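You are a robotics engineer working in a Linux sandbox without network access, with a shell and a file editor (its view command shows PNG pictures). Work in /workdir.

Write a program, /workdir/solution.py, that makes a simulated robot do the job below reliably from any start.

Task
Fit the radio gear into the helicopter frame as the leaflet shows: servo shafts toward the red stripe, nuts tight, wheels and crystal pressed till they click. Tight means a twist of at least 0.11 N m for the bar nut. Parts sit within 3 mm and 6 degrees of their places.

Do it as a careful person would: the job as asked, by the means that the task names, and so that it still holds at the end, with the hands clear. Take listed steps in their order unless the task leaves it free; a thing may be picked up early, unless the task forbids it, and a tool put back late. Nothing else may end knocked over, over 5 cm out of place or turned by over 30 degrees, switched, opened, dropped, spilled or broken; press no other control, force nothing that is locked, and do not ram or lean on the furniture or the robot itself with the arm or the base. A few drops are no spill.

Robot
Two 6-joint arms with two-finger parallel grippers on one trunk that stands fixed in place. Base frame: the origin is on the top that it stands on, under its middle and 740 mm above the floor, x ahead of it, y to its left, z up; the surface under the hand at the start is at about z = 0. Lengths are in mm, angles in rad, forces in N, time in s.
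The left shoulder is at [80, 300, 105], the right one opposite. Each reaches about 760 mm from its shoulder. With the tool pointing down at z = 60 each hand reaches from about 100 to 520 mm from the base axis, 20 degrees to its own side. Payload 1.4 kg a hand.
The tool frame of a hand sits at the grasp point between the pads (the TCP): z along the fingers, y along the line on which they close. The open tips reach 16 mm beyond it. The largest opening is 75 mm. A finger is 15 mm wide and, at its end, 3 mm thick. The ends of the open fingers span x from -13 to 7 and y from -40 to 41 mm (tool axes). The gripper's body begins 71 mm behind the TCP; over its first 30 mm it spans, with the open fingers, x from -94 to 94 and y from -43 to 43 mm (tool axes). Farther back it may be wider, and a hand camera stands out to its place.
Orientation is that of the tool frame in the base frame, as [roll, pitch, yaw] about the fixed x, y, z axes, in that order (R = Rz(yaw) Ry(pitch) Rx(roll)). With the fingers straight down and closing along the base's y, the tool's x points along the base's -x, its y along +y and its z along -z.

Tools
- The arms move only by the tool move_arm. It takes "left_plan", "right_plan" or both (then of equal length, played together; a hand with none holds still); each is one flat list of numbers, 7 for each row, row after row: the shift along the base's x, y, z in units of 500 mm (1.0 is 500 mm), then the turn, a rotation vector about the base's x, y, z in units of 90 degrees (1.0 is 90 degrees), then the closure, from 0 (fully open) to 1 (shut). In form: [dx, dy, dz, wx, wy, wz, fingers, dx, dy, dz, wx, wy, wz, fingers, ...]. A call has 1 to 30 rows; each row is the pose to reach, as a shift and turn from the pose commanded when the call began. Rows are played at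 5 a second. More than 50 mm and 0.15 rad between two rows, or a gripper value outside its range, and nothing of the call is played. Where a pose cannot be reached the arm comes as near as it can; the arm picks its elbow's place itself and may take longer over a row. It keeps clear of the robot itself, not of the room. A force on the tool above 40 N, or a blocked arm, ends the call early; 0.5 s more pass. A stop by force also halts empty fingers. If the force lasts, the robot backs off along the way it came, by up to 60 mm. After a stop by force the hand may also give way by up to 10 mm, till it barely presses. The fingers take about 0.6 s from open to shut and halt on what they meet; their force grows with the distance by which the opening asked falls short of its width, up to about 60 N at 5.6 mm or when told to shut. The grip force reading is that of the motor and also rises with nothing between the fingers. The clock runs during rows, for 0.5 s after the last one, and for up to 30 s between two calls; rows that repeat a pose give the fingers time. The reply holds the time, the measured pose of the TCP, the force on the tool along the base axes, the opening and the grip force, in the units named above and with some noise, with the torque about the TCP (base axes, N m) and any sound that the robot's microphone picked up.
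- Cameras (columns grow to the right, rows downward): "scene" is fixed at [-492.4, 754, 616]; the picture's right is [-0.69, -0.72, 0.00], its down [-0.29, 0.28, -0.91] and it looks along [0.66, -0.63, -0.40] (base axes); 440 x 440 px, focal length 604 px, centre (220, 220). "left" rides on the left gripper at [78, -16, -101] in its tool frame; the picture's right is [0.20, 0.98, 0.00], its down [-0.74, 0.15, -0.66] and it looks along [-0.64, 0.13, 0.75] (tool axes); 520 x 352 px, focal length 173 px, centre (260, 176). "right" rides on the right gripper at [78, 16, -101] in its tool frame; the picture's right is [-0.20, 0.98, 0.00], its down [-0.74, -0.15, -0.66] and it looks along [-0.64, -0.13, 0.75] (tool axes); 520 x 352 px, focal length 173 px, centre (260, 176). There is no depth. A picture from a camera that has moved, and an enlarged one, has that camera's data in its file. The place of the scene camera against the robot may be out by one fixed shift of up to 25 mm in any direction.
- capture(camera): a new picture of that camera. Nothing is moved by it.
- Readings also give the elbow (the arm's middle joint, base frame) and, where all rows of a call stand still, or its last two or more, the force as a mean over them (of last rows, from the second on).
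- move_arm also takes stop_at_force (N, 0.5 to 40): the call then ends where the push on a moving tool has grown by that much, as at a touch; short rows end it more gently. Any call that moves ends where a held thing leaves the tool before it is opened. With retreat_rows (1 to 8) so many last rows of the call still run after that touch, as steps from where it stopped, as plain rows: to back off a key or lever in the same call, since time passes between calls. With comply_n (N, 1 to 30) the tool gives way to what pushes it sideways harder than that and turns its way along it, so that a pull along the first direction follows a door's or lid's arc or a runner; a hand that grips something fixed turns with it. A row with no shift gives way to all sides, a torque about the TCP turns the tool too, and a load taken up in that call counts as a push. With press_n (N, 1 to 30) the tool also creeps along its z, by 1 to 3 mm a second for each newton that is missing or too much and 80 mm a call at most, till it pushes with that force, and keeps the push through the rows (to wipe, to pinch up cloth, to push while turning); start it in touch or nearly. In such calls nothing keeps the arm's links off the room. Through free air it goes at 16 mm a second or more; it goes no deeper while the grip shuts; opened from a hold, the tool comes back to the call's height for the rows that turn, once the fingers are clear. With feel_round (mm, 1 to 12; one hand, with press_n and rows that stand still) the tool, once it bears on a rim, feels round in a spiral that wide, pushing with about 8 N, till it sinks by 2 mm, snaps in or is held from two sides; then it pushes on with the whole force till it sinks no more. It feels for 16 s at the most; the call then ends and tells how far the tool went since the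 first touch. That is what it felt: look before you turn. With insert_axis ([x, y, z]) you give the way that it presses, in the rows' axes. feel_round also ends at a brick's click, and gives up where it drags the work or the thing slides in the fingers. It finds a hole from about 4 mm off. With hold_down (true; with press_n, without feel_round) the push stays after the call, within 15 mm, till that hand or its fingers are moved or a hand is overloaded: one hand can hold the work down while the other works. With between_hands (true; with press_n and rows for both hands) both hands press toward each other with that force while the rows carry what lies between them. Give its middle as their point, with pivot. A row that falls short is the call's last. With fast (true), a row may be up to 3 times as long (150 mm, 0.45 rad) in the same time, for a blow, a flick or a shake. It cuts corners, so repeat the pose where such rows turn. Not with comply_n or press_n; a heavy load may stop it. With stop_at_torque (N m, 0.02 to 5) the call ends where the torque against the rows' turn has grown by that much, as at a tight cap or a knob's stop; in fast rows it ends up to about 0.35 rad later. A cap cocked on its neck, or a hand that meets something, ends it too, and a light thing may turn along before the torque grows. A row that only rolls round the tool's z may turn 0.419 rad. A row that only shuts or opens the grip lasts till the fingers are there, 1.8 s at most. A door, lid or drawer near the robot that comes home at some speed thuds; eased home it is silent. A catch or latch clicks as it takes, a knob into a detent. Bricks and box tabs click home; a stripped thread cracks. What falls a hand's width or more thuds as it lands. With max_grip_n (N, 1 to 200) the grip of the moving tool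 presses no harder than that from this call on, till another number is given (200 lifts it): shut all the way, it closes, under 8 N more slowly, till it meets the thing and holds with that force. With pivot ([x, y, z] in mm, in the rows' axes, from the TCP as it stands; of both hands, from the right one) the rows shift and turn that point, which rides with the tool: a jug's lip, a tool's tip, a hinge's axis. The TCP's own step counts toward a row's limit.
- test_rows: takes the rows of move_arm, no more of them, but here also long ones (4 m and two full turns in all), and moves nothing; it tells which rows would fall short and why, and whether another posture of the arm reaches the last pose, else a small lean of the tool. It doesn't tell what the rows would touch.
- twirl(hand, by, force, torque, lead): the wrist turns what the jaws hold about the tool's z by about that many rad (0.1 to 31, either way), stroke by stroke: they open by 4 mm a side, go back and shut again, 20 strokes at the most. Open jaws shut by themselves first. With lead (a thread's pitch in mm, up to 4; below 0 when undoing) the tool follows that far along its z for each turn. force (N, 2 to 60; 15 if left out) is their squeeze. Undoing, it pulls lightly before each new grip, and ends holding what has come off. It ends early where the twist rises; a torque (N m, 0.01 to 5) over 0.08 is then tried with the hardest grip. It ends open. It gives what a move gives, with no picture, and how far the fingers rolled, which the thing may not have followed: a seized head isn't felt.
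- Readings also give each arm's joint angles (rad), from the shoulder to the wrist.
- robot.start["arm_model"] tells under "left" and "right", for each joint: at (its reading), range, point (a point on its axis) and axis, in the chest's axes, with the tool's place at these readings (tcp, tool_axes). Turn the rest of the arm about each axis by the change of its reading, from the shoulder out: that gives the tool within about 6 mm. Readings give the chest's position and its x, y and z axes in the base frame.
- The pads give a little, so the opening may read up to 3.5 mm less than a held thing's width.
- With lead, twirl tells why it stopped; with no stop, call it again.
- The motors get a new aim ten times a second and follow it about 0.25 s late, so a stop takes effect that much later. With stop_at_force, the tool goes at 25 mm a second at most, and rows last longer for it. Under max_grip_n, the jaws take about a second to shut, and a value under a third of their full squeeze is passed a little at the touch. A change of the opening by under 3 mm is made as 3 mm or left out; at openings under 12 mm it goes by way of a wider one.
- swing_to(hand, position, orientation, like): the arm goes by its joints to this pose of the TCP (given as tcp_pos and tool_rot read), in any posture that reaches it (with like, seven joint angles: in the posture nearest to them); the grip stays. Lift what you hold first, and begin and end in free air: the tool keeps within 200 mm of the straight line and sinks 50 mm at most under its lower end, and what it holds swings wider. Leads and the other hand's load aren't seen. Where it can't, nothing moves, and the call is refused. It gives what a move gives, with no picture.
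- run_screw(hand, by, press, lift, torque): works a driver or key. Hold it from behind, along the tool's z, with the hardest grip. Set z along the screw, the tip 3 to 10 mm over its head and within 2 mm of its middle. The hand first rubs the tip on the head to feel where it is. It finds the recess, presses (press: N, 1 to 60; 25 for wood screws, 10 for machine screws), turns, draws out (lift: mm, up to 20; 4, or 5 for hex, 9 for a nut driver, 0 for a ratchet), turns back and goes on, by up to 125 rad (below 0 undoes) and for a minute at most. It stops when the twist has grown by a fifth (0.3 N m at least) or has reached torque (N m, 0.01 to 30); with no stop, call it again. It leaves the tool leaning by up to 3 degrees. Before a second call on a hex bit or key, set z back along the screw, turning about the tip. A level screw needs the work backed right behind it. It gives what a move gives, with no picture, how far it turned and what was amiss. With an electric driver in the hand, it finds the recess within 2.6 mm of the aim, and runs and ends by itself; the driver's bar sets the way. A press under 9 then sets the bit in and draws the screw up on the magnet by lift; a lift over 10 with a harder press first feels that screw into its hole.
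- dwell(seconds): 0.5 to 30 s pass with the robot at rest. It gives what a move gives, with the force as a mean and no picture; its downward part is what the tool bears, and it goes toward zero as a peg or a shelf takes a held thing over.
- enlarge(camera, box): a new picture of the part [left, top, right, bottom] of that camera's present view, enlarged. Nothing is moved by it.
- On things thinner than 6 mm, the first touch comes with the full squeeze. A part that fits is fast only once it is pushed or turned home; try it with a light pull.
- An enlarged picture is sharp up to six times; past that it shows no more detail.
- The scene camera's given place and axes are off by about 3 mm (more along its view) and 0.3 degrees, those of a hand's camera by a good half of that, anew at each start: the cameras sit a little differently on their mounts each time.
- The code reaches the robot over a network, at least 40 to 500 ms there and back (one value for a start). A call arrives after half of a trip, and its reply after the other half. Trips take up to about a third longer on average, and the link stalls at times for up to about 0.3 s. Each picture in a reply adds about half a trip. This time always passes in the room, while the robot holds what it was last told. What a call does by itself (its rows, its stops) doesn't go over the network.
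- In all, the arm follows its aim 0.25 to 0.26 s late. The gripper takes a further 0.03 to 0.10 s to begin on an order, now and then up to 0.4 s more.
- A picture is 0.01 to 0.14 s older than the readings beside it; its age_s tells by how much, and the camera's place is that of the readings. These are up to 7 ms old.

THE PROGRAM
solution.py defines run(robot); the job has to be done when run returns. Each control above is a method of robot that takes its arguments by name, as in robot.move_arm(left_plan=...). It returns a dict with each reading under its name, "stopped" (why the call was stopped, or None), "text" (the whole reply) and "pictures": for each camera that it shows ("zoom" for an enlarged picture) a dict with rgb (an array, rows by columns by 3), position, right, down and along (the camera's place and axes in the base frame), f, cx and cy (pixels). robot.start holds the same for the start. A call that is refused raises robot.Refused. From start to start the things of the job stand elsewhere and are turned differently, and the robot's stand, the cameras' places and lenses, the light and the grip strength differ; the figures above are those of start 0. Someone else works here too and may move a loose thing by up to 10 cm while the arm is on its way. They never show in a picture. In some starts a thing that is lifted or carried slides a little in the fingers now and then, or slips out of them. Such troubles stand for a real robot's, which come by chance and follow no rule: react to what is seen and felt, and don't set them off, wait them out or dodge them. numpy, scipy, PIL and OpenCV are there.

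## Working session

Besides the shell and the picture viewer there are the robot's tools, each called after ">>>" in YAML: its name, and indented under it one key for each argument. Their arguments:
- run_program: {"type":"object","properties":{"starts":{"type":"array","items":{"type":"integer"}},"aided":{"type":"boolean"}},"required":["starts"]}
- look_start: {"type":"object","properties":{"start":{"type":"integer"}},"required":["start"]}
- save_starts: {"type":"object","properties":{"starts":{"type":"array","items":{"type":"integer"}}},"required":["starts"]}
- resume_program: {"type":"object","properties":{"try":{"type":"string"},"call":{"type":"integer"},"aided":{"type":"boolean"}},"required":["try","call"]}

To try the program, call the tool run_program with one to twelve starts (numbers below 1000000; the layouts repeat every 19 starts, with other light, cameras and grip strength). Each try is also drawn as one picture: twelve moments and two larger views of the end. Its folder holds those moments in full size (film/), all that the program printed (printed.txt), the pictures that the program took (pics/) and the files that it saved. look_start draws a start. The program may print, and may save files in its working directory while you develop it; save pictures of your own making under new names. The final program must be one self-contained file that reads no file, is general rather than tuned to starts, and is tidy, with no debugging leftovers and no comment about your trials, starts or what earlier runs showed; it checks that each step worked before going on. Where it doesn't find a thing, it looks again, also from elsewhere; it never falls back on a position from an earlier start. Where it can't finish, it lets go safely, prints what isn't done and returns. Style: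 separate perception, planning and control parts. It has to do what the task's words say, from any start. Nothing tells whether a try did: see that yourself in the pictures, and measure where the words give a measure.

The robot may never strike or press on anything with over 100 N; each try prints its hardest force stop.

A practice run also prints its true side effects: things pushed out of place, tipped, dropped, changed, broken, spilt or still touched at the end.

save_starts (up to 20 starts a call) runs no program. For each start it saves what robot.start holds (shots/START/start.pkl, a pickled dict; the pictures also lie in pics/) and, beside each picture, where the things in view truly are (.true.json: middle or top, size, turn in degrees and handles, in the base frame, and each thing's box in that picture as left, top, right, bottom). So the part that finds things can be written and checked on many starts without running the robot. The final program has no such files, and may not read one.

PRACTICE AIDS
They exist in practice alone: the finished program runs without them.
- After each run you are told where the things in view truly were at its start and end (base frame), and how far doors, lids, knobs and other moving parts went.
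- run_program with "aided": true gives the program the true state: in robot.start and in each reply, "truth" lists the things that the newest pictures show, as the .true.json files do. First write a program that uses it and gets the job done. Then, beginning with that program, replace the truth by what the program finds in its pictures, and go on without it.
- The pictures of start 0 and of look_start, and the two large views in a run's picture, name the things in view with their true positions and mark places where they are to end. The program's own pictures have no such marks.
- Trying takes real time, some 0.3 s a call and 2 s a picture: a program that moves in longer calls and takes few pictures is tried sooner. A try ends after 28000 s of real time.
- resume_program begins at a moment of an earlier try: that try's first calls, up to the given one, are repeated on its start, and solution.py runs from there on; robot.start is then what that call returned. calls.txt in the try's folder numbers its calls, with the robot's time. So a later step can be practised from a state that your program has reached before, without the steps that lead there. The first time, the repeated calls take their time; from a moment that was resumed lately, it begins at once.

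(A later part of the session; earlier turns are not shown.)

>>> run_program:
  starts: [190,191,192,193,194,195,196,197]

```text
start 190: the program ran to its end; ended at 3310 s after 1585 calls; force stops 1, the hardest at 47 N; side effects: none; picture: runs/028_start190/film.png
truly, at the start (base frame, mm): servo middle [410.0, -132.0, 34.0], turned -90.0 degrees; servo middle [437.0, -197.0, 34.0], turned -63.0 degrees; servo middle [309.0, -137.0, 34.0], turned -57.0 degrees; servo middle [320.0, -192.0, 34.0], turned -90.0 degrees; clamp bar middle [255.0, 63.0, 20.0], turned -90.0 degrees; clamp bar middle [163.0, 70.0, 20.0], turned 92.0 degrees; flight battery middle [235.0, 282.0, 27.0], turned -23.0 degrees; silver gyro middle [410.0, 278.0, 29.0], turned -90.0 degrees; red receiver middle [301.0, 262.0, 23.0], turned 167.0 degrees; bar nut middle [255.0, -57.0, 18.0], turned -90.0 degrees; bar nut middle [201.0, -104.0, 18.0], turned 119.0 degrees; servo wheel middle [250.0, -112.0, 17.0], turned -90.0 degrees; servo wheel middle [250.0, -167.0, 17.0], turned -90.0 degrees; servo wheel middle [148.0, -126.0, 5.0], turned 153.0 degrees; servo wheel middle [105.0, -38.0, 5.0], turned 30.0 degrees; receiver crystal middle [376.0, 237.0, 15.0], turned -108.0 degrees
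truly, at the end (base frame, mm): servo middle [380.0, -12.0, 48.0], turned -90.0 degrees; servo middle [380.0, -52.0, 48.0], turned -89.0 degrees; servo middle [380.0, 68.0, 48.0], turned -90.0 degrees; servo middle [380.0, 28.0, 48.0], turned -90.0 degrees; clamp bar middle [408.0, 8.0, 62.0], turned -90.0 degrees; clamp bar middle [353.0, 8.0, 62.0], turned 90.0 degrees; flight battery middle [380.0, 190.0, 41.0], turned -91.0 degrees; silver gyro middle [351.0, 132.0, 43.0], turned -89.0 degrees; red receiver middle [409.0, 132.0, 37.0], turned -90.0 degrees; bar nut middle [408.0, 8.0, 76.0], turned -109.0 degrees; bar nut middle [353.0, 8.0, 76.0], turned -46.0 degrees; servo wheel middle [389.0, 28.0, 70.0], turned -75.0 degrees; servo wheel middle [389.0, -12.0, 70.0], turned 3.0 degrees; servo wheel middle [389.0, -52.0, 70.0], turned 17.0 degrees; servo wheel middle [389.0, 68.0, 70.0], turned -152.0 degrees; receiver crystal middle [276.0, 317.0, 15.0], turned 150.0 degrees
Stopped: a crystal could not be fitted.
Not fitted: crystal.

start 191: the program ran to its end; ended at 3743 s after 2166 calls; force stops 0; side effects: none; picture: runs/028_start191/film.png
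truly, at the start (base frame, mm): servo middle [430.0, -131.0, 34.0], turned -7.0 degrees; servo middle [380.0, -187.0, 34.0], turned 165.0 degrees; servo middle [300.0, -130.0, 34.0], turned 26.0 degrees; servo middle [320.0, -192.0, 34.0], turned -90.0 degrees; clamp bar middle [255.0, 63.0, 20.0], turned -90.0 degrees; clamp bar middle [164.0, 120.0, 20.0], turned -127.0 degrees; flight battery middle [144.0, -2.0, 22.0], turned -101.0 degrees; silver gyro middle [410.0, 278.0, 29.0], turned -90.0 degrees; red receiver middle [313.0, 280.0, 23.0], turned 145.0 degrees; bar nut middle [267.0, -68.0, 18.0], turned 65.0 degrees; bar nut middle [143.0, -95.0, 8.0], turned 82.0 degrees; servo wheel middle [257.0, -215.0, 17.0], turned -112.0 degrees; servo wheel middle [250.0, -167.0, 17.0], turned -90.0 degrees; servo wheel middle [-17.0, -108.0, 5.0], turned -33.0 degrees; servo wheel middle [179.0, -201.0, 17.0], turned 38.0 degrees; receiver crystal middle [283.0, 26.0, 15.0], turned -135.0 degrees
truly, at the end (base frame, mm): servo middle [379.0, -52.0, 48.0], turned -90.0 degrees; servo middle [380.0, -12.0, 48.0], turned -89.0 degrees; servo middle [380.0, 28.0, 48.0], turned -90.0 degrees; servo middle [381.0, 68.0, 48.0], turned -90.0 degrees; clamp bar middle [407.0, 8.0, 62.0], turned -90.0 degrees; clamp bar middle [352.0, 8.0, 62.0], turned -90.0 degrees; flight battery middle [381.0, 189.0, 41.0], turned -90.0 degrees; silver gyro middle [350.0, 131.0, 43.0], turned 90.0 degrees; red receiver middle [409.0, 133.0, 37.0], turned -91.0 degrees; bar nut middle [407.0, 8.0, 76.0], turned 20.0 degrees; bar nut middle [352.0, 8.0, 76.0], turned 131.0 degrees; servo wheel middle [389.0, -11.0, 70.0], turned -15.0 degrees; servo wheel middle [390.0, 68.0,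 70.0], turned -27.0 degrees; servo wheel middle [388.0, -52.0, 70.0], turned 58.0 degrees; servo wheel middle [389.0, 28.0, 70.0], turned 70.0 degrees; receiver crystal middle [409.0, 133.0, 54.0], turned 89.0 degrees
All parts are fitted.

start 192: the program ran to its end; ended at 768 s after 465 calls; force stops 0; side effects: none; picture: runs/028_start192/film.png
truly, at the start (base frame, mm): servo middle [477.0, -147.0, 34.0], turned 86.0 degrees; servo middle [301.0, -55.0, 34.0], turned 167.0 degrees; servo middle [370.0, -132.0, 34.0], turned -90.0 degrees; servo middle [292.0, -250.0, 10.0], turned 121.0 degrees; clamp bar middle [305.0, 63.0, 20.0], turned -90.0 degrees; clamp bar middle [177.0, 118.0, 8.0], turned -101.0 degrees; flight battery middle [226.0, 319.0, 27.0], turned 30.0 degrees; silver gyro middle [473.0, 266.0, 29.0], turned -155.0 degrees; red receiver middle [339.0, 212.0, 23.0], turned 2.0 degrees; bar nut middle [344.0, -38.0, 18.0], turned -101.0 degrees; bar nut middle [277.0, 166.0, 18.0], turned -70.0 degrees; servo wheel middle [300.0, -112.0, 17.0], turned -90.0 degrees; servo wheel middle [300.0, -167.0, 17.0], turned -90.0 degrees; servo wheel middle [133.0, -2.0, 5.0], turned -116.0 degrees; servo wheel middle [93.0, -138.0, 5.0], turned 21.0 degrees; receiver crystal middle [334.0, 134.0, 15.0], turned 35.0 degrees
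truly, at the end (base frame, mm): servo middle [431.0, -12.0, 48.0], turned -90.0 degrees; servo middle [430.0, 68.0, 48.0], turned -91.0 degrees; servo middle [430.0, 28.0, 48.0], turned -91.0 degrees; servo middle [310.0, -248.0, 10.0], turned 126.0 degrees; clamp bar middle [305.0, 63.0, 20.0], turned -90.0 degrees; clamp bar middle [177.0, 118.0, 8.0], turned -101.0 degrees; flight battery middle [226.0, 319.0, 27.0], turned 30.0 degrees; silver gyro middle [473.0, 266.0, 29.0], turned -155.0 degrees; red receiver middle [339.0, 212.0, 23.0], turned 3.0 degrees; bar nut middle [344.0, -38.0, 18.0], turned -101.0 degrees; bar nut middle [277.0, 166.0, 18.0], turned -70.0 degrees; servo wheel middle [247.0, -159.0, 17.0], turned -92.0 degrees; servo wheel middle [300.0, -167.0, 17.0], turned -90.0 degrees; servo wheel middle [133.0, -2.0, 5.0], turned -116.0 degrees; servo wheel middle [93.0, -138.0, 5.0], turned 21.0 degrees; receiver crystal middle [334.0, 134.0, 15.0], turned 35.0 degrees
Stopped: a servo could not be fitted.
Not fitted: servo, bar, bar, nut, nut, wheel, wheel, wheel, wheel, receiver, gyro, battery, crystal.

start 193: the program ran to its end; ended at 3331 s after 1808 calls; force stops 0; side effects: none; picture: runs/028_start193/film.png
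truly, at the start (base frame, mm): servo middle [457.0, -145.0, 34.0], turned 93.0 degrees; servo middle [505.0, -211.0, 34.0], turned 28.0 degrees; servo middle [370.0, -132.0, 34.0], turned -90.0 degrees; servo middle [383.0, -182.0, 34.0], turned 57.0 degrees; clamp bar middle [305.0, 63.0, 20.0], turned -90.0 degrees; clamp bar middle [245.0, 109.0, 20.0], turned 91.0 degrees; flight battery middle [237.0, 332.0, 27.0], turned 169.0 degrees; silver gyro middle [460.0, 278.0, 29.0], turned -90.0 degrees; red receiver middle [377.0, 256.0, 23.0], turned -102.0 degrees; bar nut middle [345.0, 163.0, 18.0], turned 0.0 degrees; servo wheel middle [300.0, -112.0, 17.0], turned -90.0 degrees; servo wheel middle [286.0, -211.0, 17.0], turned 119.0 degrees; receiver crystal middle [333.0, 279.0, 15.0], turned 70.0 degrees; orange t-shirt middle [307.0, -376.0, 37.0], its own corners (two of the hem, then the upper outer ends) [[327.0, -431.0, 3.0], [290.0, -377.0, 1.0], [325.0, -284.0, 1.0], [357.0, -355.0, 1.0]], the middle of its top edge [324.0, -337.0, 53.0], 17% lying open; red tape gun middle [324.0, 459.0, 29.0], turned 2.0 degrees; helicopter frame middle [430.0, 68.0, 45.0], turned -90.0 degrees
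truly, at the end (base frame, mm): servo middle [429.0, 68.0, 48.0], turned -90.0 degrees; clamp bar middle [402.0, 8.0, 62.0], turned -90.0 degrees; clamp bar middle [457.0, 8.0, 62.0], turned 90.0 degrees; flight battery middle [430.0, 190.0, 41.0], turned 90.0 degrees; silver gyro middle [401.0, 132.0, 43.0], turned 90.0 degrees; red receiver middle [459.0, 132.0, 37.0], turned -90.0 degrees; bar nut middle [457.0, 8.0, 76.0], turned 21.0 degrees; servo wheel middle [438.0, 68.0, 70.0], turned -100.0 degrees; receiver crystal middle [333.0, 279.0, 15.0], turned 69.0 degrees; orange t-shirt middle [307.0, -376.0, 37.0], its own corners (two of the hem, then the upper outer ends) [[327.0, -431.0, 3.0], [290.0, -377.0, 1.0], [325.0, -284.0, 1.0], [357.0, -355.0, 1.0]], the middle of its top edge [324.0, -337.0, 53.0], 17% lying open; red tape gun middle [324.0, 459.0, 29.0], turned 2.0 degrees; blue lead middle [275.0, -545.0, 3.0]; blue plug middle [379.0, -515.0, 7.0], turned -90.0 degrees; blue plug middle [379.0, -575.0, 7.0], turned -90.0 degrees; green plug middle [379.0, -645.0, 7.0], turned -90.0 degrees; radio board middle [360.0, 68.0, 9.0], turned -90.0 degrees
truly, parts that move: brown carton right wall turns from 90 (shut) to 0 (open) degrees: 2 at the start, 2 to 2 on the way, 2 at the end; brown carton right bottom flap turns from 90 (shut) to 0 (open) degrees: -0 at the start, -0 to -0 on the way, -0 at the end; brown carton right top flap turns from 90 (shut) to 0 (open) degrees: -0 at the start, -0 to -0 on the way, -0 at the end
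Stopped: a crystal could not be fitted.
Not fitted: crystal.

start 194: the program ran to its end; ended at 3240 s after 2123 calls; force stops 1, the hardest at 59 N; side effects: none; picture: runs/028_start194/film.png
truly, at the start (base frame, mm): servo middle [457.0, -110.0, 34.0], turned 89.0 degrees; servo middle [466.0, -162.0, 34.0], turned 138.0 degrees; servo middle [370.0, -132.0, 34.0], turned -90.0 degrees; servo middle [370.0, -192.0, 34.0], turned -90.0 degrees; clamp bar middle [320.0, 95.0, 20.0], turned -94.0 degrees; clamp bar middle [164.0, 111.0, 15.0], turned 14.0 degrees; flight battery middle [221.0, 332.0, 27.0], turned 52.0 degrees; silver gyro middle [460.0, 278.0, 29.0], turned -90.0 degrees; red receiver middle [337.0, 253.0, 23.0], turned 85.0 degrees; bar nut middle [307.0, -34.0, 18.0], turned -93.0 degrees; servo wheel middle [300.0, -112.0, 17.0], turned -90.0 degrees; servo wheel middle [311.0, -199.0, 17.0], turned -155.0 degrees; servo wheel middle [213.0, 52.0, 17.0], turned 89.0 degrees; servo wheel middle [214.0, -39.0, 17.0], turned 16.0 degrees; receiver crystal middle [345.0, 215.0, 15.0], turned -90.0 degrees; orange t-shirt middle [307.0, -376.0, 37.0], its own corners (two of the hem, then the upper outer ends) [[327.0, -431.0, 3.0], [290.0, -377.0, 1.0], [325.0, -284.0, 1.0], [357.0, -355.0, 1.0]], the middle of its top edge [324.0, -337.0, 53.0], 17% lying open
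truly, at the end (base frame, mm): servo middle [429.0, 69.0, 48.0], turned -90.0 degrees; clamp bar middle [457.0, 8.0, 62.0], turned -90.0 degrees; clamp bar middle [401.0, 9.0, 62.0], turned -90.0 degrees; flight battery middle [221.0, 332.0, 27.0], turned 52.0 degrees; silver gyro middle [460.0, 278.0, 29.0], turned -90.0 degrees; red receiver middle [337.0, 253.0, 23.0], turned 85.0 degrees; servo wheel middle [221.0, -194.0, 17.0], turned 45.0 degrees; receiver crystal middle [345.0, 215.0, 15.0], turned -90.0 degrees; orange t-shirt middle [307.0, -376.0, 37.0], its own corners (two of the hem, then the upper outer ends) [[327.0, -431.0, 3.0], [290.0, -377.0, 1.0], [325.0, -284.0, 1.0], [357.0, -355.0, 1.0]], the middle of its top edge [324.0, -337.0, 53.0], 17% lying open; red tape gun middle [324.0, 459.0, 29.0], turned 2.0 degrees; blue lead middle [275.0, -545.0, 3.0]; blue plug middle [379.0, -515.0, 7.0], turned -90.0 degrees; blue plug middle [379.0, -575.0, 7.0], turned -90.0 degrees; brown carton right bottom flap middle [203.0, 645.0, 4.0], turned to -0.0 degrees (shut 90.0, open 0.0); brown carton back wall middle [280.0, 675.0, 11.0], turned to 178.0 degrees (shut 90.0, open 0.0); brown carton back bottom flap middle [199.0, 675.0, 11.0], turned to 0.0 degrees (shut 90.0, open 0.0)
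truly, parts that move: brown carton right bottom flap turns from 90 (shut) to 0 (open) degrees: -0 at the start, -0 to -0 on the way, -0 at the end; brown carton back wall turns from 90 (shut) to 0 (open) degrees: 178 at the start, 178 to 178 on the way, 178 at the end; brown carton back bottom flap turns from 90 (shut) to 0 (open) degrees: 0 at the start, 0 to 0 on the way, 0 at the end
Stopped: a wheel could not be fitted.
Not fitted: wheel, receiver, gyro, battery, crystal.

start 195: the program ran to its end; ended at 764 s after 625 calls; force stops 0; side effects: none; picture: runs/028_start195/film.png
truly, at the start (base frame, mm): servo middle [460.0, -132.0, 34.0], turned -90.0 degrees; servo middle [507.0, -193.0, 34.0], turned 80.0 degrees; servo middle [370.0, -132.0, 34.0], turned -90.0 degrees; servo middle [320.0, -254.0, 10.0], turned -152.0 degrees; clamp bar middle [321.0, 50.0, 20.0], turned 104.0 degrees; clamp bar middle [250.0, 63.0, 20.0], turned -90.0 degrees; flight battery middle [227.0, 282.0, 27.0], turned 117.0 degrees; silver gyro middle [471.0, 269.0, 29.0], turned -128.0 degrees; red receiver middle [329.0, 244.0, 23.0], turned 28.0 degrees; bar nut middle [339.0, -85.0, 18.0], turned 25.0 degrees; bar nut middle [142.0, -12.0, 6.0], turned -150.0 degrees; servo wheel middle [300.0, -112.0, 17.0], turned -90.0 degrees; servo wheel middle [412.0, -229.0, 7.0], turned 96.0 degrees; servo wheel middle [168.0, -222.0, 5.0], turned -147.0 degrees; servo wheel middle [159.0, -104.0, 5.0], turned -117.0 degrees; receiver crystal middle [344.0, 170.0, 15.0], turned 115.0 degrees
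truly, at the end (base frame, mm): servo middle [430.0, 68.0, 48.0], turned -90.0 degrees; servo middle [430.0, -12.0, 48.0], turned -90.0 degrees; servo middle [430.0, 28.0, 48.0], turned -90.0 degrees; servo middle [321.0, -254.0, 10.0], turned -152.0 degrees; clamp bar middle [321.0, 50.0, 20.0], turned 104.0 degrees; clamp bar middle [250.0, 63.0, 20.0], turned -90.0 degrees; flight battery middle [227.0, 282.0, 27.0], turned 117.0 degrees; silver gyro middle [471.0, 269.0, 29.0], turned -128.0 degrees; red receiver middle [329.0, 244.0, 23.0], turned 28.0 degrees; bar nut middle [339.0, -85.0, 18.0], turned 25.0 degrees; bar nut middle [142.0, -12.0, 6.0], turned -150.0 degrees; servo wheel middle [300.0, -112.0, 17.0], turned -90.0 degrees; servo wheel middle [412.0, -229.0, 7.0], turned 99.0 degrees; servo wheel middle [168.0, -222.0, 5.0], turned -147.0 degrees; servo wheel middle [159.0, -104.0, 5.0], turned -117.0 degrees; receiver crystal middle [344.0, 170.0, 15.0], turned 115.0 degrees
Stopped: a servo could not be fitted.
Not fitted: servo, bar, bar, nut, nut, wheel, wheel, wheel, wheel, receiver, gyro, battery, crystal.

start 196: the program ran to its end; ended at 1748 s after 1114 calls; force stops 0; side effects: none; picture: runs/028_start196/film.png
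truly, at the start (base frame, mm): servo middle [475.0, -148.0, 34.0], turned -118.0 degrees; servo middle [460.0, -192.0, 34.0], turned -90.0 degrees; servo middle [385.0, -134.0, 34.0], turned -36.0 degrees; servo middle [322.0, -170.0, 34.0], turned -1.0 degrees; clamp bar middle [305.0, 63.0, 20.0], turned -90.0 degrees; clamp bar middle [187.0, 177.0, 17.0], turned -137.0 degrees; flight battery middle [225.0, -7.0, 27.0], turned -98.0 degrees; silver gyro middle [460.0, 278.0, 29.0], turned -90.0 degrees; red receiver middle [398.0, 270.0, 23.0], turned 115.0 degrees; bar nut middle [308.0, 177.0, 18.0], turned -180.0 degrees; bar nut middle [199.0, -163.0, 10.0], turned -125.0 degrees; servo wheel middle [300.0, -112.0, 17.0], turned -90.0 degrees; servo wheel middle [315.0, -228.0, 7.0], turned 19.0 degrees; servo wheel middle [160.0, 48.0, 5.0], turned 148.0 degrees; servo wheel middle [130.0, -7.0, 5.0], turned -120.0 degrees; receiver crystal middle [317.0, 285.0, 15.0], turned 169.0 degrees
truly, at the end (base frame, mm): servo middle [430.0, 68.0, 48.0], turned -90.0 degrees; servo middle [431.0, 29.0, 48.0], turned -90.0 degrees; servo middle [430.0, -12.0, 48.0], turned -89.0 degrees; servo middle [430.0, -52.0, 48.0], turned -90.0 degrees; clamp bar middle [457.0, 8.0, 62.0], turned -90.0 degrees; clamp bar middle [402.0, 8.0, 63.0], turned -90.0 degrees; flight battery middle [225.0, -7.0, 27.0], turned -98.0 degrees; silver gyro middle [460.0, 278.0, 29.0], turned -90.0 degrees; red receiver middle [398.0, 270.0, 23.0], turned 115.0 degrees; bar nut middle [458.0, 8.0, 76.0], turned -127.0 degrees; bar nut middle [199.0, -163.0, 9.0], turned -126.0 degrees; servo wheel middle [300.0, -112.0, 17.0], turned -90.0 degrees; servo wheel middle [315.0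, -228.0, 7.0], turned 19.0 degrees; servo wheel middle [160.0, 48.0, 5.0], turned 148.0 degrees; servo wheel middle [130.0, -7.0, 5.0], turned -120.0 degrees; receiver crystal middle [317.0, 285.0, 15.0], turned 169.0 degrees
Stopped: a nut could not be fitted.
Not fitted: nut, wheel, wheel, wheel, wheel, receiver, gyro, battery, crystal.

start 197: the program ran to its end; ended at 4191 s after 2651 calls; force stops 0; side effects: none; picture: runs/028_start197/film.png
truly, at the start (base frame, mm): servo middle [414.0, -148.0, 34.0], turned 77.0 degrees; servo middle [460.0, -192.0, 34.0], turned -90.0 degrees; servo middle [342.0, -137.0, 34.0], turned 10.0 degrees; servo middle [370.0, -192.0, 34.0], turned -90.0 degrees; clamp bar middle [341.0, 63.0, 20.0], turned -94.0 degrees; clamp bar middle [199.0, 257.0, 15.0], turned 83.0 degrees; flight battery middle [280.0, 244.0, 27.0], turned -91.0 degrees; silver gyro middle [460.0, 278.0, 29.0], turned -90.0 degrees; red receiver middle [375.0, 268.0, 23.0], turned -90.0 degrees; bar nut middle [305.0, -57.0, 18.0], turned -90.0 degrees; bar nut middle [216.0, 19.0, 18.0], turned 25.0 degrees; servo wheel middle [312.0, -209.0, 17.0], turned 37.0 degrees; servo wheel middle [297.0, -95.0, 17.0], turned -111.0 degrees; servo wheel middle [204.0, -90.0, 10.0], turned 89.0 degrees; servo wheel middle [121.0, -72.0, 5.0], turned -3.0 degrees; receiver crystal middle [340.0, 210.0, 15.0], turned 98.0 degrees
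truly, at the end (base frame, mm): servo middle [429.0, -52.0, 48.0], turned -90.0 degrees; servo middle [430.0, 68.0, 48.0], turned -89.0 degrees; servo middle [430.0, -12.0, 48.0], turned -89.0 degrees; servo middle [430.0, 28.0, 48.0], turned -90.0 degrees; clamp bar middle [458.0, 8.0, 62.0], turned -91.0 degrees; clamp bar middle [402.0, 8.0, 62.0], turned -90.0 degrees; flight battery middle [429.0, 190.0, 41.0], turned -90.0 degrees; silver gyro middle [402.0, 132.0, 43.0], turned 91.0 degrees; red receiver middle [459.0, 132.0, 37.0], turned -90.0 degrees; bar nut middle [457.0, 8.0, 76.0], turned -147.0 degrees; bar nut middle [402.0, 8.0, 76.0], turned 132.0 degrees; servo wheel middle [439.0, -12.0, 70.0], turned 78.0 degrees; servo wheel middle [439.0, 28.0, 70.0], turned -106.0 degrees; servo wheel middle [438.0, -52.0, 70.0], turned -82.0 degrees; servo wheel middle [439.0, 68.0, 70.0], turned -142.0 degrees; receiver crystal middle [340.0, 210.0, 15.0], turned 98.0 degrees
Stopped: a crystal could not be fitted.
Not fitted: crystal.
```

```bash
cd /workdir && ./st 028; awk 'NR%8==0' mem.log | tail -12
```

```text
190 L0 3310s cpu90  [] SER SER SER SER BAR BAR lose <436 is gone> seek NUT NUT WHE WHE WHE <1120 could not be lined up> set_down <1206 stopped in row 4 (right hand): t> set_down lose WHE REC <1353 is not where it was> GYR BAT set_down lose seek <1461 the fingers missed> <1474 the fingers missed> <1487 the fingers missed> <1500 the fingers missed> <1513 the fingers missed> <1526 the fingers missed> <1539 the fingers missed> <1552 the fingers missed> <1561 stopped in row 16 (left hand): t> <1570 stopped in row 16 (left hand): t> <1580 stopped in row 15 (left hand): t> <1580 a crystal could not be fitted>
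191 L1 3743s cpu119  [] SER SER set_down SER seek seek seek SER BAR BAR NUT set_down NUT WHE WHE WHE <1153 is out of sight> set_down <1246 could not be lined up> set_down <1339 could not be lined up> set_down <1432 could not be lined up> set_down <1525 could not be lined up> set_down <1617 could not be lined up> set_down <1714 could not be lined up> set_down WHE REC GYR <1912 the frame is not where it was> set_down <1953 the helicopter frame was not fou> BAT <2004 the place is out of reach> set_down CRY lose seek set_down GYR
192 L2 768s cpu80  [gyro, nut] SER SER set_down SER lose <271 is gone> seek seek <326 the fingers missed> lose <334 is gone> seek <364 the fingers missed> lose <372 is gone> seek <395 the fingers missed> <408 the fingers missed> lose <416 is gone> seek <439 the fingers missed> <452 the fingers missed> lose <460 is gone> <460 a servo could not be fitted>
193 L3 3330s cpu85  [] SER set_down SER set_down SER set_down SER BAR BAR NUT <686 the fingers missed> <700 stopped in row 1 (left hand): th> NUT WHE WHE WHE push_home WHE REC GYR BAT seek seek seek seek seek seek seek seek seek seek seek seek <1805 a crystal could not be fitted>
194 L4 3240s cpu102  [servo] SER SER seek set_down SER set_down <290 slip> lose seek <305 is not where it was> <317 the fingers missed> set_down <339 stopped in row 1 (left hand): th> <341 it found no way there; nothing m> <345 stopped in row 2 (left hand): th> lose <354 is gone> seek SER BAR <448 is not where it was> <457 is not where it was> <465 is not where it was> BAR NUT NUT WHE WHE <1118 is out of sight> set_down WHE <1193 is not properly held> set_down <1254 is out of sight> set_down <1346 could not be lined up> set_down <1438 could not be lined up> set_down <1530 could not be lined up> set_down <1623 could not be lined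 up> set_down <1646 is not properly held> set_down <1737 could not be lined up> set_down <1830 could not be lined up> set_down <1923 could not be lined up> set_down <2016 could not be lined up> set_down <2108 could not be lined up> <2108 a wheel could not be fitted> set_down
195 L5 764s cpu82  [gyro] SER SER set_down SER lose <225 is gone> seek seek seek seek seek seek seek seek seek <563 stopped in row 8 (left hand): th> seek <612 the fingers missed> lose <620 is gone> <620 a servo could not be fitted>
196 L6 1748s cpu80  [] SER SER SER SER BAR BAR NUT seek seek seek seek seek seek seek seek seek seek seek seek <1111 a nut could not be fitted>
197 L7 4191s cpu142  [] SER SER SER set_down SER BAR <399 stopped in row 12 (left hand): t> <414 the fingers missed> set_down BAR NUT NUT WHE WHE WHE <1173 could not be lined up> set_down <1266 could not be lined up> set_down <1407 could not be lined up> set_down <1499 could not be lined up> set_down <1591 could not be lined up> set_down <1683 could not be lined up> set_down <1776 could not be lined up> set_down <1906 does not go in> set_down <1999 could not be lined up> set_down WHE REC GYR BAT seek seek seek seek seek seek seek seek seek seek seek seek <2646 a crystal could not be fitted>
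14:57:08 1357 2626 0.62
15:05:08 1334 2650 0.13
15:13:08 1259 2725 0.16
15:21:08 1070 2914 0.00
15:29:08 1124 2860 0.12
15:37:08 934 3049 0.20
15:45:08 960 3023 0.15
15:53:08 650 3334 0.07
```

```bash
cd /workdir; ls; wc -l src/*.py dev/*.py; cat build.sh st lg lg2; ls -d */ ; nproc; free -g
```

```text
build.sh
dev
lay.py
lg
lg2
mem.log
mont.py
pics
runs
shots
solution.py
src
st
start0
   103 src/a_head.py
   241 src/b_models.py
    81 src/c_shapes.py
   133 src/c_zparts.py
   272 src/d_fit.py
   103 src/e_calibration.py
   283 src/f_find.py
    43 src/g_scene.py
   140 src/h_plan.py
   236 src/h_zgrasp.py
   269 src/i_control.py
   232 src/j_look.py
   202 src/k_handle.py
   223 src/l_job.py
    54 dev/ba0.py
    28 dev/ba1.py
    36 dev/ba2.py
    34 dev/dims.py
    29 dev/ds.py
     8 dev/ed.py
    14 dev/eng.py
    10 dev/ex.py
    10 dev/fr.py
    16 dev/g1.py
     4 dev/g2.py
    12 dev/g3.py
    22 dev/g4.py
     7 dev/g5.py
    27 dev/g6.py
    35 dev/g7.py
    15 dev/h1.py
    14 dev/h2.py
     9 dev/h3.py
    10 dev/h4.py
     8 dev/h5.py
    32 dev/i1.py
    21 dev/i2.py
    14 dev/i3.py
    53 dev/i4.py
     7 dev/i5.py
    27 dev/j1.py
    18 dev/j2.py
    32 dev/j3.py
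    28 dev/j4.py
    24 dev/k0.py
    14 dev/k1.py
    27 dev/kin.py
    21 dev/look0.py
     4 dev/m1.py
     4 dev/m2.py
    14 dev/m3.py
    18 dev/m4.py
    66 dev/m5.py
     1 dev/m6.py
     9 dev/m7.py
     7 dev/n1.py
    14 dev/n2.py
    20 dev/p1.py
    14 dev/p2.py
    31 dev/ref.py
    18 dev/sh.py
    18 dev/sv.py
    32 dev/t.py
     1 dev/tab.py
   104 dev/wrap.py
    56 dev/x0.py
    16 dev/x1.py
    17 dev/x2.py
    18 dev/x3.py
     8 dev/x4.py
    11 dev/x5.py
     6 dev/x6.py
  3788 total
#!/bin/bash
cd /workdir
if [ -z "$1" ]; then cat src/*.py > solution.py; else cat src/*.py dev/wrap.py "$@" > solution.py; fi
python3 -c "import runpy;runpy.run_path('solution.py')"
#!/usr/bin/env python3
import sys,glob,re,collections
for d in sorted(glob.glob('/workdir/runs/%s_*'%sys.argv[1]),key=lambda d:int(d.split('start')[1])):
    L=open(d+'/log.txt').read().split('\n');n=int(d.split('start')[1]);s=''
    for l in L:
        m=re.match(r'\[(\d+) (\d+)s c(\d+)\] (.*)',l)
        if not m: continue
        c,t,cpu,x=m.groups()
        if x.startswith('INSTALLED'): s+=' '+x.split()[1][:3].upper()
        elif x.startswith('SETBACK'): s+=' <%s %s>'%(c,'slip' if 'left the tool' in x else x[8:].split('[')[0].replace('the part ','')[:32].strip())
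        elif x.startswith('BEGUN'): s+=x[13:].replace("'",'')
        elif x.startswith('Traceback'): s+=' CRASH'
        elif x in('* seek','* set_down','* push_home','* lose'): s+=' '+x[2:]
        elif 'heard' in x and 'snap' not in x: s+=' (%s %s)'%(c,x.split('heard: ')[1][:20])
    print(n,'L%d'%(n%19),t+'s','cpu'+cpu,s)
#!/bin/bash
d=${1:-$(ls -d /workdir/runs/* | tail -1)}; [ -d "$d" ] || d=/workdir/runs/$1; cut -c1-200 $d/log.txt | tr -s ' ' | sed 's/ c[0-9]*\]/]/; s/np.float64//g'
#!/bin/bash
/workdir/lg $1 | grep -v -e gauge -e glide | awk '/ twist /{n++; if(n%2==0) t=t" "sprintf("%d",50*(p+$4)); p=$4; next} {if(t!=""){print "twists:" t; t=""} print}' | cut -c1-${W:-330}
dev/
pics/
runs/
shots/
src/
start0/
2
               total        used        free      shared  buff/cache   available
Mem:               3           0           3           0           0           3
Swap:              0           0           0
```

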